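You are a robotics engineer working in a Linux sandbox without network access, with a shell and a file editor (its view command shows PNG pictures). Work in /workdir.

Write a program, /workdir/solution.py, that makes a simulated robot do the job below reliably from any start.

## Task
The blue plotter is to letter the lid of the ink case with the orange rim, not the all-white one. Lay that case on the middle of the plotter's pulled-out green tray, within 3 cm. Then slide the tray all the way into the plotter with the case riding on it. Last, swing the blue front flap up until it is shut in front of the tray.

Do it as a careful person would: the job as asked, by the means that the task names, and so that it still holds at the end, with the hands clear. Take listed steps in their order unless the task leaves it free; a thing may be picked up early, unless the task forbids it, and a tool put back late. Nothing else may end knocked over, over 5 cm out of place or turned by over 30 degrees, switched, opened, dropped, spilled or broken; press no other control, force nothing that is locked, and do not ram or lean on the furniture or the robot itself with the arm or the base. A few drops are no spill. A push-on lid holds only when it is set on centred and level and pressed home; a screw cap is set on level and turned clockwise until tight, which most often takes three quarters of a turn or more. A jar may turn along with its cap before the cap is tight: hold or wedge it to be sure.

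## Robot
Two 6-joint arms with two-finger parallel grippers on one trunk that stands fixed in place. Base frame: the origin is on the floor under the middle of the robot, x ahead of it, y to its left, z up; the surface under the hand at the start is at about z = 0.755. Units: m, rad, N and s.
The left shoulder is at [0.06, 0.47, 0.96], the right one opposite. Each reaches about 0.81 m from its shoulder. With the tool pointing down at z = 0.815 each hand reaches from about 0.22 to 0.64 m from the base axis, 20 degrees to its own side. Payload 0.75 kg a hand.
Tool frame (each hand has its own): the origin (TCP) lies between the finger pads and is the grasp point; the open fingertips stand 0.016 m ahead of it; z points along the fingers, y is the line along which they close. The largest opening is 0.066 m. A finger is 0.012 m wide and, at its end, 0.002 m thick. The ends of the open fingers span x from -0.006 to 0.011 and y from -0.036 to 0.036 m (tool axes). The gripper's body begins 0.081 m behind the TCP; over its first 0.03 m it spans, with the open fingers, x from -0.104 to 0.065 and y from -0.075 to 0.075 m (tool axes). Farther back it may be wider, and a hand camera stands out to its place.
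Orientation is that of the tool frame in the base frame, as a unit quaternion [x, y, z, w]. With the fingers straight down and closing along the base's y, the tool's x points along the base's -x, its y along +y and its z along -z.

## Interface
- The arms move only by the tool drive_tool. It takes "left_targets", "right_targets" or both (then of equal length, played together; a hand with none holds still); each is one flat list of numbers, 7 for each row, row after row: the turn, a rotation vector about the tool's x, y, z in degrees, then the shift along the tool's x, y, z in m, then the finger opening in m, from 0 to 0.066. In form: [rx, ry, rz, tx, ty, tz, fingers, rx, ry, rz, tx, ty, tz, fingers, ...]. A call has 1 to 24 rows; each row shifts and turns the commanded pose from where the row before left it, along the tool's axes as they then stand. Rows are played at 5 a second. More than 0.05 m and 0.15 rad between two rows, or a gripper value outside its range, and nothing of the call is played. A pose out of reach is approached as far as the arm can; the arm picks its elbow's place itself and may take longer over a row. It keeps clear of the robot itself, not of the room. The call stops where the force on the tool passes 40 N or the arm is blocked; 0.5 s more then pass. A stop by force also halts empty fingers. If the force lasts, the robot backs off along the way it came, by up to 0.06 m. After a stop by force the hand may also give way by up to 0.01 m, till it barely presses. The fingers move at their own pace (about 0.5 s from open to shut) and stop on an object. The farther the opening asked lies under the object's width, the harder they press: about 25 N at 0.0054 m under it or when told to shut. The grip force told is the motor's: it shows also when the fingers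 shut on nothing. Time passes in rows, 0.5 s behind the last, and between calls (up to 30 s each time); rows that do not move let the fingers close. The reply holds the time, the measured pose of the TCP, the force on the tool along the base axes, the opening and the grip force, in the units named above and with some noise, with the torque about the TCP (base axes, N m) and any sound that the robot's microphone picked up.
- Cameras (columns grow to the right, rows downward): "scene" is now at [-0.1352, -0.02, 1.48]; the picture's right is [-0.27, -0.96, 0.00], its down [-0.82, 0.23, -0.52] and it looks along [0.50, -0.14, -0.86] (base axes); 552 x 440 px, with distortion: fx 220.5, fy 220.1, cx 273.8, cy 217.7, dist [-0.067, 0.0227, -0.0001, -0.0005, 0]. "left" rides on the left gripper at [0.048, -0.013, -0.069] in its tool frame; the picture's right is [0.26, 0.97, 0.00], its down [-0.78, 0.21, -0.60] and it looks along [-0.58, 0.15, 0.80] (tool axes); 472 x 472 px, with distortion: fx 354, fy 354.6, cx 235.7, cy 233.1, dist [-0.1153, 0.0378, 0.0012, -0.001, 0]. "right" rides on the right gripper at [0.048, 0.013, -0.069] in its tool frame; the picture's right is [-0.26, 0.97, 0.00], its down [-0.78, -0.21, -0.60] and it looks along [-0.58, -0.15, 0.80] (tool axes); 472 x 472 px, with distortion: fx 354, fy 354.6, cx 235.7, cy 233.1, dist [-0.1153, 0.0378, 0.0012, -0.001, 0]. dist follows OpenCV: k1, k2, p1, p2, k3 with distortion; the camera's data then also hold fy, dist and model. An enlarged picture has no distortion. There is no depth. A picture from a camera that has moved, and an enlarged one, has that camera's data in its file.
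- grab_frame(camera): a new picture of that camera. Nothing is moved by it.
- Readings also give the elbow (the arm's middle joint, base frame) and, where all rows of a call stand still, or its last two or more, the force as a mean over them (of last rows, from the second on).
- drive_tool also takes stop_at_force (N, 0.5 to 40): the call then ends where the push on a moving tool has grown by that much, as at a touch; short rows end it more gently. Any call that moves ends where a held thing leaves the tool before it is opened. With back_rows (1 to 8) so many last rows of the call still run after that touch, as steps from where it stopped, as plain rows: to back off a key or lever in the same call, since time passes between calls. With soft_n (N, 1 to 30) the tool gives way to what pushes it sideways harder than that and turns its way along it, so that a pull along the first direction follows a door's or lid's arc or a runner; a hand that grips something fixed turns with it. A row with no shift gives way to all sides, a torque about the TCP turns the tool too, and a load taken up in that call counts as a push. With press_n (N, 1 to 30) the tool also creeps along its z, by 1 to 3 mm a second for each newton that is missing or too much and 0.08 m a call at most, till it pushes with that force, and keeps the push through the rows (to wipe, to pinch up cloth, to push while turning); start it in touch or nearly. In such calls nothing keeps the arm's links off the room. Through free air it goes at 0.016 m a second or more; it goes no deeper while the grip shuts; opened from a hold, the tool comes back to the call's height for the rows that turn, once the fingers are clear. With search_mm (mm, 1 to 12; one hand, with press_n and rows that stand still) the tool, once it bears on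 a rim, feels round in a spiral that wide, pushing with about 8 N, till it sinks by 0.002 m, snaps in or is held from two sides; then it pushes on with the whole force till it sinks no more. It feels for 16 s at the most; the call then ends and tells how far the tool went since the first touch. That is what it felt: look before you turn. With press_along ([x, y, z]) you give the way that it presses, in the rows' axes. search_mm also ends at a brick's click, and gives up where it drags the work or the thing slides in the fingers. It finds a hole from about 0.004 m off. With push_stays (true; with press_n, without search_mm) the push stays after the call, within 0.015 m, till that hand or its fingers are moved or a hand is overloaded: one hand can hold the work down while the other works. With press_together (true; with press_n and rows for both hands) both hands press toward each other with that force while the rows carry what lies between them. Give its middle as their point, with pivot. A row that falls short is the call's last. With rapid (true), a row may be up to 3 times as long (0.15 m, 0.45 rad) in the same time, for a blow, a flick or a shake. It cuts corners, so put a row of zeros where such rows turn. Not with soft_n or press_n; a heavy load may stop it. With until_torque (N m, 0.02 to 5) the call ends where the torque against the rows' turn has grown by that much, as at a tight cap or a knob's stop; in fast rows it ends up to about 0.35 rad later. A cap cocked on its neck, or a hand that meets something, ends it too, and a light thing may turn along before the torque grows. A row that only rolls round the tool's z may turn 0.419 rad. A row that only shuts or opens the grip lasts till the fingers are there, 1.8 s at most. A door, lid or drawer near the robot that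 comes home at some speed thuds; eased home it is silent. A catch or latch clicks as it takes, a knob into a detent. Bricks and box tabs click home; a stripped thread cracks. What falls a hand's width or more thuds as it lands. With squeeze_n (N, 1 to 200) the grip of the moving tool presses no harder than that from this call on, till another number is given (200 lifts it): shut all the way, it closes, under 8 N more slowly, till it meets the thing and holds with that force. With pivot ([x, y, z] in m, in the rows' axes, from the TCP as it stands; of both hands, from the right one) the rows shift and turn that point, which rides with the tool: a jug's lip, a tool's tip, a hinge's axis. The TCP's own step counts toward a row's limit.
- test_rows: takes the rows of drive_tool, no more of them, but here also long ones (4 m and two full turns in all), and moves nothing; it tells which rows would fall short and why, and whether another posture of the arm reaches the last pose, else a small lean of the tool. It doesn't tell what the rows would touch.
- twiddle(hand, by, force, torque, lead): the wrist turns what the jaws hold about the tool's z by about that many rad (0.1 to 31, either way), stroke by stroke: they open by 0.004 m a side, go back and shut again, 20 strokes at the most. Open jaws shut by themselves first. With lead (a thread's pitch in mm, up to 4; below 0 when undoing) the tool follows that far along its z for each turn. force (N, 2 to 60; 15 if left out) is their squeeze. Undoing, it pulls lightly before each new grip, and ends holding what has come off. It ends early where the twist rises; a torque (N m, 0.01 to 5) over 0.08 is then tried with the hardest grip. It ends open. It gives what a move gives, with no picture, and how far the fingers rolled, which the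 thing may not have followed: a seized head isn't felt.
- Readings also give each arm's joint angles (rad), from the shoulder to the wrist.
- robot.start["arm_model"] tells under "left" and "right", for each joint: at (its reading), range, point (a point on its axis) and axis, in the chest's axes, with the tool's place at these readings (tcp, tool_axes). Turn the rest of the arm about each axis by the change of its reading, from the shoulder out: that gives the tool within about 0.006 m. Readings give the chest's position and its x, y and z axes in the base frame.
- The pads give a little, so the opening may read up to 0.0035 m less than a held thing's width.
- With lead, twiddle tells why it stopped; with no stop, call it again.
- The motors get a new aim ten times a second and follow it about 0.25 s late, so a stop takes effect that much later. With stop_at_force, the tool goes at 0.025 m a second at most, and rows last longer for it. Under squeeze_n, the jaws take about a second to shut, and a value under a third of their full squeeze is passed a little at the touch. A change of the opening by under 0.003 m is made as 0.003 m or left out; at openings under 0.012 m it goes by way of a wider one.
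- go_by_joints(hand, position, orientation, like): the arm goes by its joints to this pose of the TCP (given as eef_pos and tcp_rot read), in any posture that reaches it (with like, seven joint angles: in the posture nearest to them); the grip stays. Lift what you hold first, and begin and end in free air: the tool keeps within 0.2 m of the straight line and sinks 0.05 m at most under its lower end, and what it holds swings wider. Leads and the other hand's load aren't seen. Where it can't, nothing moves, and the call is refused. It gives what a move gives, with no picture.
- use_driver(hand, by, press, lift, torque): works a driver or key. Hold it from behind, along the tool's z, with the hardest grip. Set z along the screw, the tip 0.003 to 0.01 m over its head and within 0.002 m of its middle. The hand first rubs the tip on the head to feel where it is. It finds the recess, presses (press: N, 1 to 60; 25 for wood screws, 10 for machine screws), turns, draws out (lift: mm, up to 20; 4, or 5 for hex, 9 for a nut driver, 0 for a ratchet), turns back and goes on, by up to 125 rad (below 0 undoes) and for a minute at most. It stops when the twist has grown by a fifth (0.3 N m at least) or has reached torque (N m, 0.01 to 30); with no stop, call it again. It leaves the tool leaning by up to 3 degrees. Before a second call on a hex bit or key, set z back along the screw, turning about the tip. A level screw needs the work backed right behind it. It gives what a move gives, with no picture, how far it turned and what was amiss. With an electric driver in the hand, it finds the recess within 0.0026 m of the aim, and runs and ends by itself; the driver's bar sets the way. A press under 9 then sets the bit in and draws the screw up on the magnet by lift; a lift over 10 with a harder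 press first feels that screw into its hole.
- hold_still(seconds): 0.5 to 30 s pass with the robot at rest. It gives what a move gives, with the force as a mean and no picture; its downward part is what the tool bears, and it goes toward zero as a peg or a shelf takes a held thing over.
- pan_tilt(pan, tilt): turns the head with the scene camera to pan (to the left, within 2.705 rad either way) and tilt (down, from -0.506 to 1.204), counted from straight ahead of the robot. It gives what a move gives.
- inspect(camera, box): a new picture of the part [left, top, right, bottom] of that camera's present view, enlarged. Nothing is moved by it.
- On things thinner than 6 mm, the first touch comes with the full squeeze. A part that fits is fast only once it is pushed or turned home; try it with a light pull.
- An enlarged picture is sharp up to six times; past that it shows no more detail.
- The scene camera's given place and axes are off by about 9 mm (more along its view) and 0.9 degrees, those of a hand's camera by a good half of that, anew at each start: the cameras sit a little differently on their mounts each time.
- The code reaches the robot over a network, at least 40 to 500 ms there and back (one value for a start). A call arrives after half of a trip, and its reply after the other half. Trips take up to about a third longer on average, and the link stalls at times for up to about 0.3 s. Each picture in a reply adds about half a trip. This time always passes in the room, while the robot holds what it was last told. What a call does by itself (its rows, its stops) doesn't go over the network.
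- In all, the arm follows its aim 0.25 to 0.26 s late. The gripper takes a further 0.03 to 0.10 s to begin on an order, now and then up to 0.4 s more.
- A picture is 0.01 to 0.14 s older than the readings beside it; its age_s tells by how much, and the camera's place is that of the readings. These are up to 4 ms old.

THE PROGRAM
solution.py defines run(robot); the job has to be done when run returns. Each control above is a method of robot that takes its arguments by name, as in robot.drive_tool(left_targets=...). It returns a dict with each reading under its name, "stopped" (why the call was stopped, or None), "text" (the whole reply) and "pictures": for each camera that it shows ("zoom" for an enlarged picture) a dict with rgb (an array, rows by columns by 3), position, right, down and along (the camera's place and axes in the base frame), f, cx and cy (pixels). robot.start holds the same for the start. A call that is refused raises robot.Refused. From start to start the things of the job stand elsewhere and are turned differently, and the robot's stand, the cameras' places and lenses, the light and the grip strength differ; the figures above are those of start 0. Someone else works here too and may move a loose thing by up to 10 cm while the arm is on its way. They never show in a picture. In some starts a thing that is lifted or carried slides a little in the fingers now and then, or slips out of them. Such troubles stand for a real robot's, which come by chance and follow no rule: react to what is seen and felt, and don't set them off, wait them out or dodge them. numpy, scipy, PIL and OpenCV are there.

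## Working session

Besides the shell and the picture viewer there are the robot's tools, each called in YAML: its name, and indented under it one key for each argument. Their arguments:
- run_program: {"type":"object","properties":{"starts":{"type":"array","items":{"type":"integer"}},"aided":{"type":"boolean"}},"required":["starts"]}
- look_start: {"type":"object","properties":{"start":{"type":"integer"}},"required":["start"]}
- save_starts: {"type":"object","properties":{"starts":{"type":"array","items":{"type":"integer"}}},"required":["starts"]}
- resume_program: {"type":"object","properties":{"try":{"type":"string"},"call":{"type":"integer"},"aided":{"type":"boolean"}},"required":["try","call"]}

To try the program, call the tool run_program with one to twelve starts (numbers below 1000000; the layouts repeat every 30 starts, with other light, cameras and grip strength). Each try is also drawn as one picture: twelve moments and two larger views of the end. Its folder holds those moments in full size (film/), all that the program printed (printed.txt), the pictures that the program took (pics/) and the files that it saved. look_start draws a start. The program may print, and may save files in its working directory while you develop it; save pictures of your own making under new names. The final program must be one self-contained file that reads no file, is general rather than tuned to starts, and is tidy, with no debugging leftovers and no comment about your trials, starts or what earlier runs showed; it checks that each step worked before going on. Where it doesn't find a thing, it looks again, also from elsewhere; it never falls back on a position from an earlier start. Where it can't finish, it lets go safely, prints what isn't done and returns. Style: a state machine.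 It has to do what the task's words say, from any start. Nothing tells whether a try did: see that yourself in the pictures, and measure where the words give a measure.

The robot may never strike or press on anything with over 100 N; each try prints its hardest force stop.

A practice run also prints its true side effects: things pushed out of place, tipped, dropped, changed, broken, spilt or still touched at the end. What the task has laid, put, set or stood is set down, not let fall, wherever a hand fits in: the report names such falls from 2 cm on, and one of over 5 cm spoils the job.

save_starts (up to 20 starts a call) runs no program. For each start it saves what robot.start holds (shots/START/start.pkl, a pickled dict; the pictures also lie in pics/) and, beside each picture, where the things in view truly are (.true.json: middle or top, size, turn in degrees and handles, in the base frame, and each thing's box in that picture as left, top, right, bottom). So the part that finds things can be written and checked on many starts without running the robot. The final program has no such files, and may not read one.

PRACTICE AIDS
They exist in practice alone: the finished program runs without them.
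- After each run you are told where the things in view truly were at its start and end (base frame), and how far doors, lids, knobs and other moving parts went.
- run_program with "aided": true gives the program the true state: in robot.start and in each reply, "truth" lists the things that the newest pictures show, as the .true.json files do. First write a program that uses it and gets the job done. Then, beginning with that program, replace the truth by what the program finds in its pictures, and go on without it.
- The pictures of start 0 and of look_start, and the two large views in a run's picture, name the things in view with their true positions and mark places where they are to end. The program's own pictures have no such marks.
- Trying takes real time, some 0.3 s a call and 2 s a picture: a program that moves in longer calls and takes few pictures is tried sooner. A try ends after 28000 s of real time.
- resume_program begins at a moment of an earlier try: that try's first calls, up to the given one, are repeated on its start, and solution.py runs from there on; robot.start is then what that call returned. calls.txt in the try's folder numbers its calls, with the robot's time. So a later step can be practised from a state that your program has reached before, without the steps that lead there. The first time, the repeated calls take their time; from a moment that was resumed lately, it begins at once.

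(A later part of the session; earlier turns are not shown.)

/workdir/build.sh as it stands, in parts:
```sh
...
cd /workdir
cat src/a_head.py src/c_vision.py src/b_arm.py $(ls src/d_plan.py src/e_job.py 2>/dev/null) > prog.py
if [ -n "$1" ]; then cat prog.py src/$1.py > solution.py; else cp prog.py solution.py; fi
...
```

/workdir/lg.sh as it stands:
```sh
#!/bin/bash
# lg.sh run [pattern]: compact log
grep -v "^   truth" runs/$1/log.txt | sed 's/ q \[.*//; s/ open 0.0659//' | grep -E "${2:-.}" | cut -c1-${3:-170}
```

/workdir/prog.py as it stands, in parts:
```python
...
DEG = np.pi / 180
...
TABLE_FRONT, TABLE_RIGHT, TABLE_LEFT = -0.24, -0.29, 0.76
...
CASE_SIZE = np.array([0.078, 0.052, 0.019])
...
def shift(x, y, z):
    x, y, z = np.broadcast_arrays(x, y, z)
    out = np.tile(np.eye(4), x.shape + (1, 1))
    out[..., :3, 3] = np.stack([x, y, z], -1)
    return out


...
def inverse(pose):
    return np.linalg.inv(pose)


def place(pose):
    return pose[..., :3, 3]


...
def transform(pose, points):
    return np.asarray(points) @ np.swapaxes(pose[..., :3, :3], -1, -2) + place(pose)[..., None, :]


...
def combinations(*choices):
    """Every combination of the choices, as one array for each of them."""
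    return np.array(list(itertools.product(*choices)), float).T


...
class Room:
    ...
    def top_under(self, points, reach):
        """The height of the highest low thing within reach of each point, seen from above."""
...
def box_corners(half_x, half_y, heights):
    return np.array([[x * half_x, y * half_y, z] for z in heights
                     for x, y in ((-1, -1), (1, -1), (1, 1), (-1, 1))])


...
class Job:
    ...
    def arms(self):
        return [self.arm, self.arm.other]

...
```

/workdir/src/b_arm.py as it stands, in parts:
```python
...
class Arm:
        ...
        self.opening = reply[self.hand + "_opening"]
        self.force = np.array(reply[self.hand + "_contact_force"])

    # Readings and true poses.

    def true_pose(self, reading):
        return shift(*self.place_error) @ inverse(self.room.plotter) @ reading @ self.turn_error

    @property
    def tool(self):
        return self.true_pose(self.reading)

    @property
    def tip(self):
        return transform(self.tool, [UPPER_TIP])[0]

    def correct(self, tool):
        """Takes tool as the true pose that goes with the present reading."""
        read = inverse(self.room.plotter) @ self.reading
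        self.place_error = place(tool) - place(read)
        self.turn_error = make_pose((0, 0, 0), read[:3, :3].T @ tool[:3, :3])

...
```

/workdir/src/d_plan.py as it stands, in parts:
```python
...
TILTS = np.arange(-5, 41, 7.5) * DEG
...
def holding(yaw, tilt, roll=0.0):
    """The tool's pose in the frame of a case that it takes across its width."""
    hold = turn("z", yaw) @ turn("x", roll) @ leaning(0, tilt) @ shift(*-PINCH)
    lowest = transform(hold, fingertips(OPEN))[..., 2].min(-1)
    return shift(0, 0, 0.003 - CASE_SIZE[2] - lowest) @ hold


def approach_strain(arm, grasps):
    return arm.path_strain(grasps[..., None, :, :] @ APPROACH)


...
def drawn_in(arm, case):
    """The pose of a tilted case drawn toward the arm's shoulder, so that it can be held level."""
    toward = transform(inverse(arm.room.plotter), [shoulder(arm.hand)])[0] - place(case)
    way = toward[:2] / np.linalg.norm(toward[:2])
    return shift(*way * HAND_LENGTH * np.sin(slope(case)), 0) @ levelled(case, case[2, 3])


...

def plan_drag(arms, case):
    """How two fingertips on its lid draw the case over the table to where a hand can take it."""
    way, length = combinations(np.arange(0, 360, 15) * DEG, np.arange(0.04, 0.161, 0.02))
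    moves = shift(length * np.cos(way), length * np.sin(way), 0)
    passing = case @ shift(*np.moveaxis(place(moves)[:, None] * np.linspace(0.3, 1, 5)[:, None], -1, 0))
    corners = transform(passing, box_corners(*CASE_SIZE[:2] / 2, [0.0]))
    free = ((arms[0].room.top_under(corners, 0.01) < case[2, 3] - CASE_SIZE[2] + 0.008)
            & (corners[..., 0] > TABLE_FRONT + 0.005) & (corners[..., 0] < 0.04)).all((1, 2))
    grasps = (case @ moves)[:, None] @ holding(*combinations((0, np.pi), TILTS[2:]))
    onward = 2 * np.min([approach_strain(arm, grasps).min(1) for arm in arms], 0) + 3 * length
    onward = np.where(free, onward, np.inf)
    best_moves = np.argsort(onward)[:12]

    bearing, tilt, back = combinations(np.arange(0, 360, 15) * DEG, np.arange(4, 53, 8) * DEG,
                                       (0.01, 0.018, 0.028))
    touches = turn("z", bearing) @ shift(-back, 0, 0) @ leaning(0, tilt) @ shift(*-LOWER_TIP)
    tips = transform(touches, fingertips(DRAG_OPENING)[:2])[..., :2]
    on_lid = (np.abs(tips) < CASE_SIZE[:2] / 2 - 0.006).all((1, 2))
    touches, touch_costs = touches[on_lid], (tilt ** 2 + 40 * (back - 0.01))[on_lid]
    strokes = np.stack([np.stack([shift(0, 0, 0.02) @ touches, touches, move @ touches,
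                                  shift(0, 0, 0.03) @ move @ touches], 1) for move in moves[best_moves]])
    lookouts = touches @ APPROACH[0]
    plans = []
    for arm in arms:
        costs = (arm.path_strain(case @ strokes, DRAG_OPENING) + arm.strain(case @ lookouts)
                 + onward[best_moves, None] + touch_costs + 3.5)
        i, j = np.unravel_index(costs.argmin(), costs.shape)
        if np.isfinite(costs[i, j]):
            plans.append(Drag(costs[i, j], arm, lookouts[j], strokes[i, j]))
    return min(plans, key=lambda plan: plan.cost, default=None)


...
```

```bash
cd /workdir && python3 - <<'E'
def sub(f,a,b):
    s=open(f).read(); assert s.count(a)==1,(f,a,s.count(a)); open(f,'w').write(s.replace(a,b))
s=open('src/d_plan.py').read()
a=s.index('def plan_drag'); b=s.index('    bearing, tilt, back = combinations')
s=s[:a]+'''def drag_moves(arms, case):
    """Good shifts of the case over the table, in its own frame, and what each of them costs.

    The best ones end where a hand can take the case; next come those that only bring it nearer.
    """
    way, length = combinations(np.arange(0, 360, 15) * DEG, np.arange(0.04, 0.161, 0.02))
    moves = shift(length * np.cos(way), length * np.sin(way), 0)
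    passing = case @ shift(*np.moveaxis(place(moves)[:, None] * np.linspace(0.3, 1, 5)[:, None], -1, 0))
    corners = transform(passing, box_corners(*CASE_SIZE[:2] / 2, [0.0]))
    free = ((arms[0].room.top_under(corners, 0.01) < case[2, 3] - CASE_SIZE[2] + 0.008)
            & (corners[..., 0] > TABLE_FRONT + 0.005) & (corners[..., 0] < 0.04)).all((1, 2))
    grasps = (case @ moves)[:, None] @ holding(*combinations((0, np.pi), TILTS[2:]))
    taking = np.min([approach_strain(arm, grasps).min(1) for arm in arms], 0)
    to_shoulder = min((arm.shoulder - place(case) for arm in arms), key=np.linalg.norm)
    gain = np.linalg.norm(to_shoulder) - np.linalg.norm(to_shoulder - place(case @ moves - case), axis=1)
    costs = np.minimum(2 * taking, np.where(gain > 0.025, 16 - 60 * gain, np.inf)) + 3 * length
    costs[~free] = np.inf
    best = np.concatenate([np.argsort(np.where(length == each, costs, np.inf))[:3]
                           for each in np.unique(length)])
    return moves[best], costs[best]


def plan_drag(arms, case):
    """How two fingertips on its lid draw the case over the table, when it is too far to take."""
    moves, move_costs = drag_moves(arms, case)
'''+s[b:]
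open('src/d_plan.py','w').write(s)
sub('src/d_plan.py',"for move in moves[best_moves]])","for move in moves])")
sub('src/d_plan.py',"onward[best_moves, None] + touch_costs","move_costs[:, None] + touch_costs")
sub('src/d_plan.py',"    toward = transform(inverse(arm.room.plotter), [shoulder(arm.hand)])[0] - place(case)\n","    toward = arm.shoulder - place(case)\n")
sub('src/b_arm.py','''    def correct(self, tool):
''','''    @property
    def shoulder(self):
        return transform(inverse(self.room.plotter), [shoulder(self.hand)])[0]

    def correct(self, tool):
''')
E
./build.sh dev; (python3 t8.py 1 20 23 24 > v/a.txt &  python3 t8.py 1 20 25 26 > v/b.txt; wait); cat v/a.txt v/b.txt; python3 t4.py 5 6 9 11 20 23 24 25 26
```

```text
23 orig (-0.108 0.160 -89) bad 2 (-0.151 0.238 -89 r0.768) ['NONE'] (-0.076 0.244 -89 r0.758) ['NONE']
24 orig (-0.120 0.195 180) bad 1 (-0.125 0.283 180 r0.749) ['NONE']
3 40
25 orig (-0.147 0.220 92) bad 3 (-0.190 0.298 92 r0.775) ['NONE'] (-0.171 0.289 92 r0.761) ['NONE'] (-0.095 0.303 92 r0.763) ['NONE']
26 orig (-0.127 0.190 92) bad 0
3 40
5 0.7s left c3.08 tilt18 roll0 goal(-0.185 -0.065 -15) -> right c0.61 tilt25 roll0 goal(0.000 0.000 30) | right push b20 t49 flap b0 t49 y-0.08
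6 0.7s left c3.10 tilt25 roll0 goal(-0.185 -0.065 -15) -> right c0.61 tilt25 roll0 goal(0.000 0.000 30) | right push b20 t49 flap b0 t49 y-0.08
9 0.7s left c3.08 tilt18 roll0 goal(-0.185 -0.065 15) -> right c0.40 tilt25 roll0 goal(0.000 0.000 30) | right push b20 t49 flap b0 t49 y-0.08
11 1.4s left DRAG c4.05 tilt20 len 0.140 -> right c0.49 tilt25 roll0 goal(0.000 0.000 30) | right push b20 t49 flap b0 t49 y-0.08
20 0.7s left c3.23 tilt33 roll0 goal(-0.150 -0.100 0) -> right c0.43 tilt25 roll0 goal(0.000 0.000 30) | right push b20 t49 flap b0 t49 y-0.08
23 0.1s right c1.10 tilt33 roll0 goal(0.000 0.000 30) | right push b10 t42 flap b0 t49 y-0.08
24 1.3s right DRAG c4.15 tilt28 len 0.100 -> right c0.35 tilt18 roll0 goal(0.000 0.000 0) | right push b0 t49 flap b0 t49 y-0.08
25 0.1s right c1.19 tilt40 roll0 goal(0.000 0.000 30) | right push b0 t49 flap b0 t49 y-0.08
26 1.1s left DRAG c4.34 tilt28 len 0.080 -> left c3.36 tilt18 roll0 goal(-0.185 -0.030 45) -> right c0.40 tilt25 roll0 goal(0.000 0.000 30) | right push b20 t49 flap b0 t49 y-0.08
```

run_program:
  starts: [41,56,71,84,86,35,66,83,85,87,88,73]

```text
start 41: the program ran to its end; ended at 138 s after 113 calls; force stops 0; side effects: none; picture: runs/014_start41/film.png
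truly, at the start (base frame, m): shut ink case middle [0.561, 0.105, 0.764], turned 47.0 degrees; pen plotter mat top [0.562, -0.117, 0.787], turned -135.0 degrees; pen plotter bed middle [0.56, -0.115, 0.784], slid to 0.135 (shut 0.0, open 0.135); pen plotter flap middle [0.564, -0.119, 0.774], turned to 90.0 degrees (shut 0.0, open 90.0); pen plotter power button middle [0.46, -0.328, 0.895], slid to -0.0 (shut 0.0, open 0.003); pen plotter start button middle [0.495, -0.293, 0.895], slid to -0.0 (shut 0.0, open 0.003); shut ink case middle [0.31, -0.199, 0.764], turned 135.0 degrees; pen plotter middle [0.658, -0.212, 0.839], turned -135.0 degrees
truly, at the end (base frame, m): shut ink case middle [0.66, -0.211, 0.796], turned -17.0 degrees; pen plotter mat top [0.658, -0.212, 0.787], turned -135.0 degrees; pen plotter bed middle [0.656, -0.21, 0.784], slid to 0.0 (shut 0.0, open 0.135); pen plotter flap middle [0.598, -0.153, 0.816], turned to -0.0 degrees (shut 0.0, open 90.0); pen plotter power button middle [0.46, -0.329, 0.895], slid to -0.0 (shut 0.0, open 0.003); pen plotter start button middle [0.495, -0.293, 0.895], slid to -0.0 (shut 0.0, open 0.003); shut ink case middle [0.31, -0.199, 0.764], turned 135.0 degrees; pen plotter carriage middle [0.552, -0.318, 0.839], slid to 0.15 (shut -0.17, open 0.17)
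truly, parts that move: pen plotter bed slides from 0 (shut) to 135 (open) mm: 135 at the start, -0 to 135 on the way, 0 at the end; pen plotter flap turns from 0 (shut) to 90 (open) degrees: 90 at the start, -0 to 90 on the way, -0 at the end; pen plotter power button slides from 0 (shut) to 3 (open) mm: -0 at the start, -0 to -0 on the way, -0 at the end; pen plotter start button slides from 0 (shut) to 3 (open) mm: -0 at the start, -0 to -0 on the way, -0 at the end; credenza top right drawer slides from 0 (shut) to 315 (open) mm: 0 at the start, 0 to 0 on the way, 0 at the end; credenza top left drawer slides from 0 (shut) to 315 (open) mm: 0 at the start, 0 to 0 on the way, 0 at the end; credenza middle right drawer slides from 0 (shut) to 315 (open) mm: 0 at the start, 0 to 0 on the way, 0 at the end; pen plotter carriage slides from -170 (shut) to 170 (open) mm: 150 at the start, 150 to 150 on the way, 150 at the end
Done.

start 56: the program ran to its end; ended at 164 s after 131 calls; force stops 0; side effects: none; picture: runs/014_start56/film.png
truly, at the start (base frame, m): shut ink case middle [0.607, 0.107, 0.764], turned 47.0 degrees; pen plotter mat top [0.562, -0.117, 0.787], turned -135.0 degrees; pen plotter bed middle [0.56, -0.115, 0.784], slid to 0.135 (shut 0.0, open 0.135); pen plotter flap middle [0.564, -0.119, 0.774], turned to 90.0 degrees (shut 0.0, open 90.0); pen plotter power button middle [0.46, -0.328, 0.895], slid to -0.0 (shut 0.0, open 0.003); pen plotter start button middle [0.495, -0.293, 0.895], slid to -0.0 (shut 0.0, open 0.003); pen plotter middle [0.658, -0.212, 0.839], turned -135.0 degrees; shut ink case middle [0.288, -0.104, 0.764], turned 135.0 degrees; pen plotter plug middle [0.839, -0.274, 0.838], turned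 -135.0 degrees
truly, at the end (base frame, m): shut ink case middle [0.661, -0.219, 0.796], turned -4.0 degrees; pen plotter mat top [0.658, -0.212, 0.787], turned -135.0 degrees; pen plotter bed middle [0.656, -0.21, 0.784], slid to 0.0 (shut 0.0, open 0.135); pen plotter flap middle [0.598, -0.153, 0.816], turned to -0.0 degrees (shut 0.0, open 90.0); pen plotter power button middle [0.46, -0.329, 0.895], slid to -0.0 (shut 0.0, open 0.003); pen plotter start button middle [0.495, -0.293, 0.895], slid to -0.0 (shut 0.0, open 0.003); shut ink case middle [0.288, -0.104, 0.764], turned 135.0 degrees
truly, parts that move: pen plotter bed slides from 0 (shut) to 135 (open) mm: 135 at the start, -0 to 135 on the way, 0 at the end; pen plotter flap turns from 0 (shut) to 90 (open) degrees: 90 at the start, -0 to 90 on the way, -0 at the end; pen plotter power button slides from 0 (shut) to 3 (open) mm: -0 at the start, -0 to -0 on the way, -0 at the end; pen plotter start button slides from 0 (shut) to 3 (open) mm: -0 at the start, -0 to -0 on the way, -0 at the end; credenza top right drawer slides from 0 (shut) to 315 (open) mm: 0 at the start, 0 to 0 on the way, 0 at the end; credenza top left drawer slides from 0 (shut) to 315 (open) mm: 0 at the start, 0 to 0 on the way, 0 at the end; credenza middle right drawer slides from 0 (shut) to 315 (open) mm: 0 at the start, 0 to 0 on the way, 0 at the end; pen plotter carriage slides from -170 (shut) to 170 (open) mm: 150 at the start, 150 to 150 on the way, 150 at the end
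Done.

start 71: the program ran to its end; ended at 182 s after 129 calls; force stops 0; side effects: none; picture: runs/014_start71/film.png
truly, at the start (base frame, m): shut ink case middle [0.561, 0.105, 0.764], turned 47.0 degrees; pen plotter mat top [0.562, -0.117, 0.787], turned -135.0 degrees; pen plotter bed middle [0.56, -0.115, 0.784], slid to 0.135 (shut 0.0, open 0.135); pen plotter flap middle [0.564, -0.119, 0.774], turned to 90.0 degrees (shut 0.0, open 90.0); pen plotter power button middle [0.46, -0.328, 0.895], slid to -0.0 (shut 0.0, open 0.003); pen plotter start button middle [0.495, -0.293, 0.895], slid to -0.0 (shut 0.0, open 0.003); shut ink case middle [0.31, -0.199, 0.764], turned 135.0 degrees; pen plotter middle [0.658, -0.212, 0.839], turned -135.0 degrees
truly, at the end (base frame, m): shut ink case middle [0.661, -0.211, 0.796], turned -16.0 degrees; pen plotter bed middle [0.656, -0.21, 0.784], slid to 0.0 (shut 0.0, open 0.135); pen plotter flap middle [0.598, -0.153, 0.816], turned to -0.0 degrees (shut 0.0, open 90.0); pen plotter power button middle [0.46, -0.328, 0.895], slid to -0.0 (shut 0.0, open 0.003); pen plotter start button middle [0.495, -0.293, 0.895], slid to -0.0 (shut 0.0, open 0.003); shut ink case middle [0.31, -0.199, 0.764], turned 135.0 degrees; pen plotter carriage middle [0.552, -0.318, 0.839], slid to 0.15 (shut -0.17, open 0.17)
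truly, parts that move: pen plotter bed slides from 0 (shut) to 135 (open) mm: 135 at the start, -0 to 135 on the way, 0 at the end; pen plotter flap turns from 0 (shut) to 90 (open) degrees: 90 at the start, -0 to 90 on the way, -0 at the end; pen plotter power button slides from 0 (shut) to 3 (open) mm: -0 at the start, -0 to -0 on the way, -0 at the end; pen plotter start button slides from 0 (shut) to 3 (open) mm: -0 at the start, -0 to -0 on the way, -0 at the end; credenza top right drawer slides from 0 (shut) to 315 (open) mm: 0 at the start, 0 to 0 on the way, 0 at the end; pen plotter carriage slides from -170 (shut) to 170 (open) mm: 150 at the start, 150 to 150 on the way, 150 at the end; pen plotter pen holder slides from -40 (shut) to 40 (open) mm: 0 at the start, 0 to 0 on the way, -0 at the end; pen plotter pen slides from 0 (shut) to 6 (open) mm: -0 at the start, -0 to -0 on the way, -0 at the end
DRAG: the case is not where it was
PUSH_TRAY: the right arm fell short of its goal
Done.

start 84: the program ran to its end; ended at 179 s after 117 calls; force stops 0; side effects: none; picture: runs/014_start84/film.png
truly, at the start (base frame, m): shut ink case middle [0.615, -0.106, 0.764], turned 135.0 degrees; pen plotter mat top [0.562, -0.329, 0.787], turned -135.0 degrees; pen plotter bed middle [0.56, -0.327, 0.784], slid to 0.135 (shut 0.0, open 0.135); pen plotter flap middle [0.564, -0.331, 0.774], turned to 90.0 degrees (shut 0.0, open 90.0); pen plotter start button middle [0.495, -0.505, 0.895], slid to -0.0 (shut 0.0, open 0.003); shut ink case middle [0.332, -0.389, 0.764], turned 135.0 degrees; pen plotter middle [0.658, -0.424, 0.839], turned -135.0 degrees; roller embosser middle [0.559, 0.912, 0.819], turned -135.0 degrees
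truly, at the end (base frame, m): pen plotter bed middle [0.656, -0.422, 0.784], slid to 0.0 (shut 0.0, open 0.135); pen plotter flap middle [0.598, -0.365, 0.816], turned to -0.0 degrees (shut 0.0, open 90.0); shut ink case middle [0.332, -0.389, 0.764], turned 135.0 degrees
truly, parts that move: pen plotter bed slides from 0 (shut) to 135 (open) mm: 135 at the start, -0 to 135 on the way, 0 at the end; pen plotter flap turns from 0 (shut) to 90 (open) degrees: 90 at the start, -0 to 90 on the way, -0 at the end; pen plotter start button slides from 0 (shut) to 3 (open) mm: -0 at the start, -0 to -0 on the way, -0 at the end; pen plotter power button slides from 0 (shut) to 3 (open) mm: -0 at the start, -0 to -0 on the way, -0 at the end; pen plotter pen slides from 0 (shut) to 6 (open) mm: -0 at the start, -0 to -0 on the way, -0 at the end; credenza top right drawer slides from 0 (shut) to 315 (open) mm: 0 at the start, 0 to 0 on the way, 0 at the end; credenza top left drawer slides from 0 (shut) to 315 (open) mm: 0 at the start, 0 to 0 on the way, 0 at the end; credenza middle right drawer slides from 0 (shut) to 315 (open) mm: 0 at the start, 0 to 0 on the way, 0 at the end
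GRASP: the fingers did not get round the case
DRAG: the case is not where it was
Done.

start 86: the program ran to its end; ended at 170 s after 109 calls; force stops 0; side effects: none; picture: runs/014_start86/film.png
truly, at the start (base frame, m): shut ink case middle [0.607, 0.107, 0.764], turned 47.0 degrees; pen plotter mat top [0.562, -0.117, 0.787], turned -135.0 degrees; pen plotter bed middle [0.56, -0.115, 0.784], slid to 0.135 (shut 0.0, open 0.135); pen plotter flap middle [0.564, -0.119, 0.774], turned to 90.0 degrees (shut 0.0, open 90.0); pen plotter start button middle [0.495, -0.293, 0.895], slid to -0.0 (shut 0.0, open 0.003); pen plotter power button middle [0.46, -0.328, 0.895], slid to -0.0 (shut 0.0, open 0.003); shut ink case middle [0.288, -0.104, 0.764], turned 135.0 degrees; pen plotter middle [0.658, -0.212, 0.839], turned -135.0 degrees; credenza top right drawer middle [0.544, -0.097, 0.621], slid to 0.0 (shut 0.0, open 0.315)
truly, at the end (base frame, m): shut ink case middle [0.657, -0.211, 0.796], turned -16.0 degrees; pen plotter mat top [0.658, -0.212, 0.787], turned -135.0 degrees; pen plotter bed middle [0.656, -0.21, 0.784], slid to 0.0 (shut 0.0, open 0.135); pen plotter flap middle [0.598, -0.153, 0.816], turned to -0.0 degrees (shut 0.0, open 90.0); pen plotter power button middle [0.46, -0.328, 0.895], slid to -0.0 (shut 0.0, open 0.003); pen plotter start button middle [0.495, -0.293, 0.895], slid to -0.0 (shut 0.0, open 0.003); shut ink case middle [0.288, -0.104, 0.764], turned 135.0 degrees
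truly, parts that move: pen plotter bed slides from 0 (shut) to 135 (open) mm: 135 at the start, -0 to 135 on the way, 0 at the end; pen plotter flap turns from 0 (shut) to 90 (open) degrees: 90 at the start, -0 to 90 on the way, -0 at the end; pen plotter start button slides from 0 (shut) to 3 (open) mm: -0 at the start, -0 to -0 on the way, -0 at the end; pen plotter power button slides from 0 (shut) to 3 (open) mm: -0 at the start, -0 to -0 on the way, -0 at the end; credenza top right drawer slides from 0 (shut) to 315 (open) mm: 0 at the start, 0 to 0 on the way, 0 at the end; pen plotter carriage slides from -170 (shut) to 170 (open) mm: 150 at the start, 150 to 150 on the way, 150 at the end; pen plotter pen holder slides from -40 (shut) to 40 (open) mm: 0 at the start, 0 to 0 on the way, 0 at the end; pen plotter pen slides from 0 (shut) to 6 (open) mm: -0 at the start, -0 to -0 on the way, -0 at the end
Done.

start 35: the program ran to its end; ended at 138 s after 113 calls; force stops 0; side effects: none; picture: runs/014_start35/film.png
truly, at the start (base frame, m): shut ink case middle [0.582, 0.168, 0.764], turned 135.0 degrees; pen plotter mat top [0.562, -0.117, 0.787], turned -135.0 degrees; pen plotter bed middle [0.56, -0.115, 0.784], slid to 0.135 (shut 0.0, open 0.135); pen plotter flap middle [0.564, -0.119, 0.774], turned to 90.0 degrees (shut 0.0, open 90.0); pen plotter power button middle [0.46, -0.328, 0.895], slid to -0.0 (shut 0.0, open 0.003); pen plotter start button middle [0.495, -0.293, 0.895], slid to -0.0 (shut 0.0, open 0.003); shut ink case middle [0.299, -0.115, 0.764], turned 135.0 degrees; pen plotter middle [0.658, -0.212, 0.839], turned -135.0 degrees
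truly, at the end (base frame, m): shut ink case middle [0.656, -0.213, 0.796], turned 163.0 degrees; pen plotter mat top [0.658, -0.212, 0.787], turned -135.0 degrees; pen plotter bed middle [0.656, -0.21, 0.784], slid to 0.0 (shut 0.0, open 0.135); pen plotter flap middle [0.598, -0.153, 0.816], turned to -0.0 degrees (shut 0.0, open 90.0); pen plotter power button middle [0.46, -0.328, 0.895], slid to -0.0 (shut 0.0, open 0.003); pen plotter start button middle [0.495, -0.293, 0.895], slid to -0.0 (shut 0.0, open 0.003); pen plotter carriage middle [0.552, -0.318, 0.839], slid to 0.15 (shut -0.17, open 0.17); shut ink case middle [0.299, -0.115, 0.764], turned 135.0 degrees
truly, parts that move: pen plotter bed slides from 0 (shut) to 135 (open) mm: 135 at the start, -0 to 135 on the way, 0 at the end; pen plotter flap turns from 0 (shut) to 90 (open) degrees: 90 at the start, -0 to 90 on the way, -0 at the end; pen plotter power button slides from 0 (shut) to 3 (open) mm: -0 at the start, -0 to -0 on the way, -0 at the end; pen plotter start button slides from 0 (shut) to 3 (open) mm: -0 at the start, -0 to -0 on the way, -0 at the end; credenza top right drawer slides from 0 (shut) to 315 (open) mm: 0 at the start, 0 to 0 on the way, 0 at the end; pen plotter carriage slides from -170 (shut) to 170 (open) mm: 150 at the start, 150 to 150 on the way, 150 at the end; pen plotter pen holder slides from -40 (shut) to 40 (open) mm: 0 at the start, 0 to 0 on the way, 0 at the end; pen plotter pen slides from 0 (shut) to 6 (open) mm: -0 at the start, -0 to -0 on the way, -0 at the end
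Done.

start 66: the program ran to its end; ended at 418 s after 317 calls; force stops 0; side effects: none; picture: runs/014_start66/film.png
truly, at the start (base frame, m): shut ink case middle [0.602, 0.163, 0.764], turned 133.0 degrees; pen plotter mat top [0.562, -0.117, 0.787], turned -135.0 degrees; pen plotter bed middle [0.56, -0.115, 0.784], slid to 0.135 (shut 0.0, open 0.135); pen plotter flap middle [0.564, -0.119, 0.774], turned to 90.0 degrees (shut 0.0, open 90.0); pen plotter start button middle [0.495, -0.293, 0.895], slid to -0.0 (shut 0.0, open 0.003); pen plotter power button middle [0.46, -0.328, 0.895], slid to -0.0 (shut 0.0, open 0.003); shut ink case middle [0.321, -0.137, 0.764], turned 135.0 degrees; pen plotter middle [0.658, -0.212, 0.839], turned -135.0 degrees; credenza top right drawer middle [0.544, -0.097, 0.621], slid to 0.0 (shut 0.0, open 0.315)
truly, at the end (base frame, m): shut ink case middle [0.562, -0.115, 0.787], turned -16.0 degrees; pen plotter mat top [0.651, -0.205, 0.787], turned -135.0 degrees; pen plotter bed middle [0.649, -0.203, 0.784], slid to 0.0096 (shut 0.0, open 0.135); pen plotter flap middle [0.564, -0.119, 0.774], turned to 90.0 degrees (shut 0.0, open 90.0); pen plotter power button middle [0.46, -0.328, 0.895], slid to -0.0 (shut 0.0, open 0.003); pen plotter start button middle [0.495, -0.293, 0.895], slid to -0.0 (shut 0.0, open 0.003); shut ink case middle [0.321, -0.137, 0.764], turned 135.0 degrees; pen plotter carriage middle [0.552, -0.318, 0.839], slid to 0.15 (shut -0.17, open 0.17)
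truly, parts that move: pen plotter bed slides from 0 (shut) to 135 (open) mm: 135 at the start, 9.6 to 135 on the way, 9.6 at the end; pen plotter flap turns from 0 (shut) to 90 (open) degrees: 90 at the start, 90 to 90 on the way, 90 at the end; pen plotter start button slides from 0 (shut) to 3 (open) mm: -0 at the start, -0 to -0 on the way, -0 at the end; pen plotter power button slides from 0 (shut) to 3 (open) mm: -0 at the start, -0 to -0 on the way, -0 at the end; credenza top right drawer slides from 0 (shut) to 315 (open) mm: 0 at the start, 0 to 0 on the way, 0 at the end; pen plotter carriage slides from -170 (shut) to 170 (open) mm: 150 at the start, 150 to 150 on the way, 150 at the end; pen plotter pen holder slides from -40 (shut) to 40 (open) mm: 0 at the start, 0 to 0 on the way, -0 at the end; pen plotter pen slides from 0 (shut) to 6 (open) mm: -0 at the start, -0 to -0 on the way, -0 at the end
GRASP: the case is not where it was
GRASP: the case is not where it was
GRASP: the case is not where it was
CHECK_CASE: no hand camera makes out the tray
CHECK_CASE: no hand camera makes out the tray
CHECK_CASE: no hand camera makes out the tray
CHECK_CASE: no hand camera makes out the tray
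CHECK_CASE: no hand camera makes out the tray
CHECK_CASE: no hand camera makes out the tray
Not done: the case is not on the tray; the tray is not in the plotter; the flap is not shut.

start 83: the program ran to its end; ended at 107 s after 86 calls; force stops 0; side effects: none; picture: runs/014_start83/film.png
truly, at the start (base frame, m): shut ink case middle [0.725, -0.322, 0.764], turned -179.0 degrees; pen plotter mat top [0.565, -0.43, 0.787], turned -180.0 degrees; pen plotter bed middle [0.565, -0.427, 0.784], slid to 0.135 (shut 0.0, open 0.135); pen plotter flap middle [0.565, -0.433, 0.774], turned to 90.0 degrees (shut 0.0, open 90.0); pen plotter power button middle [0.343, -0.507, 0.895], slid to -0.0 (shut 0.0, open 0.003); pen plotter start button middle [0.393, -0.507, 0.895], slid to -0.0 (shut 0.0, open 0.003); shut ink case middle [0.324, -0.31, 0.764], turned 90.0 degrees; pen plotter middle [0.565, -0.565, 0.839], turned -180.0 degrees
truly, at the end (base frame, m): shut ink case middle [0.565, -0.558, 0.796], turned 120.0 degrees; pen plotter bed middle [0.565, -0.562, 0.784], slid to 0.0 (shut 0.0, open 0.135); pen plotter flap middle [0.565, -0.481, 0.816], turned to -0.0 degrees (shut 0.0, open 90.0); pen plotter power button middle [0.343, -0.508, 0.895], slid to -0.0 (shut 0.0, open 0.003); pen plotter start button middle [0.393, -0.508, 0.895], slid to -0.0 (shut 0.0, open 0.003); shut ink case middle [0.324, -0.31, 0.764], turned 90.0 degrees; pen plotter middle [0.565, -0.565, 0.839], turned -180.0 degrees
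truly, parts that move: pen plotter bed slides from 0 (shut) to 135 (open) mm: 135 at the start, -0 to 135 on the way, 0 at the end; pen plotter flap turns from 0 (shut) to 90 (open) degrees: 90 at the start, -0 to 90 on the way, -0 at the end; pen plotter power button slides from 0 (shut) to 3 (open) mm: -0 at the start, -0 to -0 on the way, -0 at the end; pen plotter start button slides from 0 (shut) to 3 (open) mm: -0 at the start, -0 to -0 on the way, -0 at the end; credenza top right drawer slides from 0 (shut) to 315 (open) mm: 0 at the start, 0 to 0 on the way, 0 at the end; credenza middle right drawer slides from 0 (shut) to 315 (open) mm: 0 at the start, 0 to 0 on the way, 0 at the end; credenza top left drawer slides from 0 (shut) to 315 (open) mm: 0 at the start, 0 to 0 on the way, 0 at the end; pen plotter carriage slides from -170 (shut) to 170 (open) mm: 150 at the start, 150 to 150 on the way, 150 at the end
Done.

start 85: the program ran to its end; ended at 115 s after 89 calls; force stops 0; side effects: none; picture: runs/014_start85/film.png
truly, at the start (base frame, m): shut ink case middle [0.735, -0.333, 0.764], turned 2.0 degrees; pen plotter mat top [0.515, -0.48, 0.787], turned -180.0 degrees; pen plotter bed middle [0.515, -0.477, 0.784], slid to 0.135 (shut 0.0, open 0.135); pen plotter flap middle [0.515, -0.483, 0.774], turned to 90.0 degrees (shut 0.0, open 90.0); pen plotter start button middle [0.343, -0.557, 0.895], slid to -0.0 (shut 0.0, open 0.003); pen plotter power button middle [0.293, -0.557, 0.895], slid to -0.0 (shut 0.0, open 0.003); shut ink case middle [0.33, -0.326, 0.764], turned 90.0 degrees; pen plotter middle [0.515, -0.615, 0.839], turned -180.0 degrees; credenza top right drawer middle [0.516, -0.453, 0.621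], slid to 0.0 (shut 0.0, open 0.315)
truly, at the end (base frame, m): shut ink case middle [0.519, -0.6, 0.796], turned -57.0 degrees; pen plotter bed middle [0.515, -0.612, 0.784], slid to 0.0 (shut 0.0, open 0.135); pen plotter flap middle [0.515, -0.531, 0.816], turned to -0.0 degrees (shut 0.0, open 90.0); pen plotter power button middle [0.293, -0.558, 0.895], slid to -0.0 (shut 0.0, open 0.003); pen plotter start button middle [0.343, -0.558, 0.895], slid to -0.0 (shut 0.0, open 0.003); shut ink case middle [0.33, -0.326, 0.764], turned 90.0 degrees; pen plotter middle [0.515, -0.615, 0.839], turned -180.0 degrees
truly, parts that move: pen plotter bed slides from 0 (shut) to 135 (open) mm: 135 at the start, -0 to 135 on the way, 0 at the end; pen plotter flap turns from 0 (shut) to 90 (open) degrees: 90 at the start, -0 to 90 on the way, -0 at the end; pen plotter start button slides from 0 (shut) to 3 (open) mm: -0 at the start, -0 to -0 on the way, -0 at the end; pen plotter power button slides from 0 (shut) to 3 (open) mm: -0 at the start, -0 to -0 on the way, -0 at the end; credenza top right drawer slides from 0 (shut) to 315 (open) mm: 0 at the start, 0 to 0 on the way, 0 at the end; credenza middle right drawer slides from 0 (shut) to 315 (open) mm: 0 at the start, 0 to 0 on the way, 0 at the end; credenza top left drawer slides from 0 (shut) to 315 (open) mm: 0 at the start, 0 to 0 on the way, 0 at the end; pen plotter carriage slides from -170 (shut) to 170 (open) mm: 150 at the start, 150 to 150 on the way, 150 at the end
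Done.

start 87: the program ran to its end; ended at 124 s after 83 calls; force stops 0; side effects: none; picture: runs/014_start87/film.png
truly, at the start (base frame, m): shut ink case middle [0.272, -0.088, 0.764], turned 1.0 degrees; pen plotter mat top [0.43, -0.335, 0.787], turned -90.0 degrees; pen plotter bed middle [0.427, -0.335, 0.784], slid to 0.135 (shut 0.0, open 0.135); pen plotter flap middle [0.433, -0.335, 0.774], turned to 90.0 degrees (shut 0.0, open 90.0); pen plotter start button middle [0.507, -0.507, 0.895], slid to -0.0 (shut 0.0, open 0.003); pen plotter power button middle [0.507, -0.557, 0.895], slid to -0.0 (shut 0.0, open 0.003); pen plotter middle [0.565, -0.335, 0.839], turned -90.0 degrees; shut ink case middle [0.261, -0.52, 0.764], turned 180.0 degrees; jar lid middle [0.585, 0.11, 0.919], turned 180.0 degrees; wired paper posy middle [0.585, 0.11, 0.861], turned -60.0 degrees; wired paper posy middle [0.585, 0.11, 0.832], turned -100.0 degrees; flower jar middle [0.585, 0.11, 0.83], turned 180.0 degrees; wired paper posy middle [0.585, 0.11, 0.803], turned -140.0 degrees; jar lid middle [0.655, 0.005, 0.934], turned 180.0 degrees; wired paper posy middle [0.585, 0.11, 0.774], turned 180.0 degrees; wired paper posy middle [0.655, 0.005, 0.874], turned -60.0 degrees
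truly, at the end (base frame, m): shut ink case middle [0.568, -0.33, 0.796], turned 165.0 degrees; pen plotter bed middle [0.562, -0.335, 0.784], slid to 0.0001 (shut 0.0, open 0.135); pen plotter flap middle [0.481, -0.335, 0.816], turned to -0.0 degrees (shut 0.0, open 90.0); shut ink case middle [0.261, -0.52, 0.764], turned 180.0 degrees; pen plotter start button middle [0.507, -0.507, 0.895], slid to -0.0 (shut 0.0, open 0.003); pen plotter power button middle [0.507, -0.557, 0.895], slid to -0.0 (shut 0.0, open 0.003); pen plotter middle [0.565, -0.335, 0.839], turned -90.0 degrees; craft book middle [0.59, 0.342, 0.892], turned -90.0 degrees; craft book middle [0.59, 0.317, 0.896], turned -90.0 degrees; craft book middle [0.59, 0.292, 0.9], turned -90.0 degrees
truly, parts that move: pen plotter bed slides from 0 (shut) to 135 (open) mm: 135 at the start, -0 to 135 on the way, 0.1 at the end; pen plotter flap turns from 0 (shut) to 90 (open) degrees: 90 at the start, -0 to 90 on the way, -0 at the end; pen plotter start button slides from 0 (shut) to 3 (open) mm: -0 at the start, -0 to -0 on the way, -0 at the end; pen plotter power button slides from 0 (shut) to 3 (open) mm: -0 at the start, -0 to -0 on the way, -0 at the end; pen plotter pen holder slides from -40 (shut) to 40 (open) mm: 0 at the start, 0 to 0 on the way, 0 at the end; pen plotter pen slides from 0 (shut) to 6 (open) mm: -0 at the start, -0 to -0 on the way, -0 at the end; pen plotter carriage slides from -170 (shut) to 170 (open) mm: 150 at the start, 150 to 150 on the way, 150 at the end; credenza middle right drawer slides from 0 (shut) to 315 (open) mm: 0 at the start, 0 to 0 on the way, 0 at the end
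Done.

start 88: the program ran to its end; ended at 127 s after 81 calls; force stops 0; side effects: none; picture: runs/014_start88/film.png
truly, at the start (base frame, m): shut ink case middle [0.59, -0.414, 0.764], turned 135.0 degrees; pen plotter mat top [0.562, -0.612, 0.787], turned -135.0 degrees; pen plotter bed middle [0.56, -0.61, 0.784], slid to 0.135 (shut 0.0, open 0.135); pen plotter flap middle [0.564, -0.614, 0.774], turned to 90.0 degrees (shut 0.0, open 90.0); shut ink case middle [0.308, -0.697, 0.764], turned 135.0 degrees
truly, at the end (base frame, m): pen plotter bed middle [0.656, -0.705, 0.784], slid to 0.0 (shut 0.0, open 0.135); pen plotter flap middle [0.598, -0.648, 0.816], turned to -0.0 degrees (shut 0.0, open 90.0); shut ink case middle [0.308, -0.697, 0.764], turned 135.0 degrees; pen plotter power button middle [0.46, -0.823, 0.895], slid to -0.0 (shut 0.0, open 0.003)
truly, parts that move: pen plotter bed slides from 0 (shut) to 135 (open) mm: 135 at the start, -0 to 135 on the way, 0 at the end; pen plotter flap turns from 0 (shut) to 90 (open) degrees: 90 at the start, -0 to 90 on the way, -0 at the end; pen plotter start button slides from 0 (shut) to 3 (open) mm: -0 at the start, -0 to -0 on the way, -0 at the end; pen plotter power button slides from 0 (shut) to 3 (open) mm: -0 at the start, -0 to -0 on the way, -0 at the end; credenza top right drawer slides from 0 (shut) to 315 (open) mm: 0 at the start, 0 to 0 on the way, 0 at the end; credenza top left drawer slides from 0 (shut) to 315 (open) mm: 0 at the start, 0 to 0 on the way, 0 at the end; credenza middle right drawer slides from 0 (shut) to 315 (open) mm: 0 at the start, 0 to 0 on the way, 0 at the end; pen plotter pen holder slides from -40 (shut) to 40 (open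) mm: 0 at the start, 0 to 0 on the way, 0 at the end
Done.

start 73: the program ran to its end; ended at 107 s after 61 calls; force stops 0; side effects: none; picture: runs/014_start73/film.png
truly, at the start (base frame, m): shut ink case middle [0.175, 0.674, 0.764], turned -137.0 degrees; pen plotter mat top [0.47, 0.633, 0.787], turned -45.0 degrees; pen plotter bed middle [0.468, 0.631, 0.784], slid to 0.135 (shut 0.0, open 0.135); pen plotter flap middle [0.472, 0.635, 0.774], turned to 90.0 degrees (shut 0.0, open 90.0); jar lid middle [0.265, 1.057, 0.919], turned -135.0 degrees; wired paper posy middle [0.265, 1.057, 0.861], turned -15.0 degrees; wired paper posy middle [0.265, 1.057, 0.832], turned -55.0 degrees; flower jar middle [0.265, 1.057, 0.83], turned -135.0 degrees; craft book middle [0.208, 1.122, 0.858], turned -45.0 degrees; wired paper posy middle [0.265, 1.057, 0.803], turned -95.0 degrees; craft book middle [0.19, 1.139, 0.854], turned -45.0 degrees; mesh magazine file middle [0.196, 1.147, 0.92], turned -45.0 degrees; wired paper posy middle [0.265, 1.057, 0.774], turned -135.0 degrees; craft book middle [0.14, 1.189, 0.9], turned -45.0 degrees; jar lid middle [0.389, 1.032, 0.934], turned -135.0 degrees; credenza top left drawer middle [0.116, 0.949, 0.621], slid to 0.0 (shut 0.0, open 0.315)
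truly, at the end (base frame, m): shut ink case middle [0.218, 0.64, 0.764], turned -134.0 degrees; pen plotter mat top [0.47, 0.633, 0.787], turned -45.0 degrees; pen plotter bed middle [0.468, 0.631, 0.784], slid to 0.135 (shut 0.0, open 0.135); pen plotter flap middle [0.472, 0.635, 0.774], turned to 90.0 degrees (shut 0.0, open 90.0)
truly, parts that move: pen plotter bed slides from 0 (shut) to 135 (open) mm: 135 at the start, 135 to 135 on the way, 135 at the end; pen plotter flap turns from 0 (shut) to 90 (open) degrees: 90 at the start, 90 to 90 on the way, 90 at the end; credenza top left drawer slides from 0 (shut) to 315 (open) mm: 0 at the start, 0 to 0 on the way, 0 at the end; credenza top right drawer slides from 0 (shut) to 315 (open) mm: 0 at the start, 0 to 0 on the way, 0 at the end; credenza middle left drawer slides from 0 (shut) to 315 (open) mm: 0 at the start, 0 to 0 on the way, 0 at the end; credenza middle right drawer slides from 0 (shut) to 315 (open) mm: 0 at the start, 0 to 0 on the way, 0 at the end
GRASP: the case is not where it was
GRASP: the case is not where it was
GRASP: the case is not where it was
GRASP: the case is not where it was
GRASP: the case is not where it was
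GRASP: the case is not where it was
Not done: the case is not on the tray; the tray is not in the plotter; the flap is not shut.
```

```bash
cd /workdir && ./lg.sh 014_start73 "plan_next|^[A-Z]|find_orange|correct|== (carry|grasp)" 170 | head -40; ls runs/014_start73/pics | grep png | tr '\n' ' '
```

```text
  find_orange_case -> None [0.1s]
  find_orange_case -> None [0.2s]
  find_orange_case -> None [0.1s]
  find_orange_case -> None [0.1s]
  find_orange_case -> (-0.1757 0.2307 0.7717) h-4.2 s0.3 [0.2s]
  #12 correct by [0.  0.  2.4] mm [-0.1  0.2  0. ] deg -> place_err [0.  0.  2.4] turn_err [-0.1  0.2  0. ] mount [-9.2  2.4  4.6] n3
  plan_next_move -> Transfer left cost 0.94 tilt 18 roll 4 goal (0.0000 0.0000 0.8060) h-165.0 s0.0 [0.1s]
  #14 correct by [ 2.7  5.8 -0.2] mm [ 0.1  1.4 -2.3] deg -> place_err [2.7 5.8 2.3] turn_err [-0.1  1.6 -2.3] mount [-9.2  2.4  4.5] n4
  find_orange_case -> (-0.1765 0.2389 0.7734) h178.1 s1.7 [0.1s]
  #17 correct by [ 0.   0.  -0.9] mm [-0.5 -1.6  0.1] deg -> place_err [2.7 5.8 1.4] turn_err [-0.6  0.  -2.3] mount [-9.2  2.4  4.5] n5
== grasp  (call 17, t 33.0)
  find_orange_case -> None [0.1s]
GRASP: the case is not where it was
  find_orange_case -> (-0.1675 0.1857 0.7728) h0.4 s0.2 [0.1s]
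  #23 correct by [0.  0.  0.9] mm [ 0.1 -0.1 -0. ] deg -> place_err [2.7 5.8 2.3] turn_err [-0.4 -0.1 -2.3] mount [-9.2  2.4  4.5] n5
  plan_next_move -> Transfer left cost 1.00 tilt -5 roll 0 goal (-0.0060 0.0000 0.8060) h180.0 s0.0 [0.1s]
  find_orange_case -> (-0.1683 0.1835 0.7749) h0.2 s0.4 [0.1s]
  #25 correct by [ 0.   0.  -0.9] mm [0.1 0.4 0. ] deg -> place_err [2.7 5.8 1.4] turn_err [-0.3  0.3 -2.3] mount [-9.2  2.4  4.5] n5
== grasp  (call 25, t 49.3)
  find_orange_case -> None [0.0s]
GRASP: the case is not where it was
  find_orange_case -> (-0.1675 0.1858 0.7733) h0.5 s1.0 [0.2s]
  #30 correct by [0. 0. 1.] mm [ 1.  -0.1  0. ] deg -> place_err [2.7 5.8 2.4] turn_err [ 0.6  0.2 -2.3] mount [-9.2  2.4  4.5] n5
  plan_next_move -> Transfer left cost 1.00 tilt -5 roll 0 goal (-0.0060 0.0000 0.8060) h180.0 s0.0 [0.1s]
  find_orange_case -> (-0.1686 0.1821 0.7749) h0.3 s0.5 [0.1s]
  #32 correct by [ 0.   0.  -0.8] mm [-0.5  0.2 -0. ] deg -> place_err [2.7 5.8 1.6] turn_err [ 0.1  0.5 -2.3] mount [-9.2  2.4  4.5] n5
== grasp  (call 32, t 59.8)
  find_orange_case -> None [0.0s]
GRASP: the case is not where it was
  find_orange_case -> (-0.1680 0.1840 0.7735) h0.5 s0.5 [0.2s]
  #37 correct by [ 0.   0.  -0.4] mm [-0.  -0.5  0. ] deg -> place_err [2.7 5.8 1.2] turn_err [ 0.1 -0.  -2.3] mount [-9.2  2.4  4.5] n5
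  plan_next_move -> Transfer left cost 1.00 tilt -5 roll 0 goal (-0.0060 0.0000 0.8060) h180.0 s0.0 [0.1s]
  find_orange_case -> (-0.1684 0.1829 0.7739) h0.4 s0.2 [0.1s]
  #39 correct by [0.  0.  0.1] mm [-0.1  0.2 -0. ] deg -> place_err [2.7 5.8 1.3] turn_err [ 0.   0.1 -2.3] mount [-9.2  2.4  4.5] n5
== grasp  (call 39, t 70.6)
  find_orange_case -> None [0.0s]
GRASP: the case is not where it was
  find_orange_case -> (-0.1666 0.1844 0.7734) h0.5 s0.4 [0.2s]
  #44 correct by [0.  0.  0.9] mm [0.4 0.1 0. ] deg -> place_err [2.7 5.8 2.3] turn_err [ 0.4  0.2 -2.3] mount [-9.2  2.4  4.5] n5
  plan_next_move -> Transfer left cost 1.00 tilt -5 roll 0 goal (-0.0060 0.0000 0.8060) h180.0 s0.0 [0.1s]
000_left.png 000_right.png 000_scene.png 005_scene.png 006_zoom.png 007_zoom.png 008_zoom.png 009_zoom.png 010_zoom.png 011_left.png 014_left.png 016_left.png 020_left.png 023_left.png 029_left.png 031_left.png 034_left.png 037_left.png 040_left.png 043_left.png 046_left.png 049_left.png 052_left.png 056_left.png 058_left.png 061_left.png 065_left.png 067_left.png 070_left.png 073_left.png 076_left.png 
```

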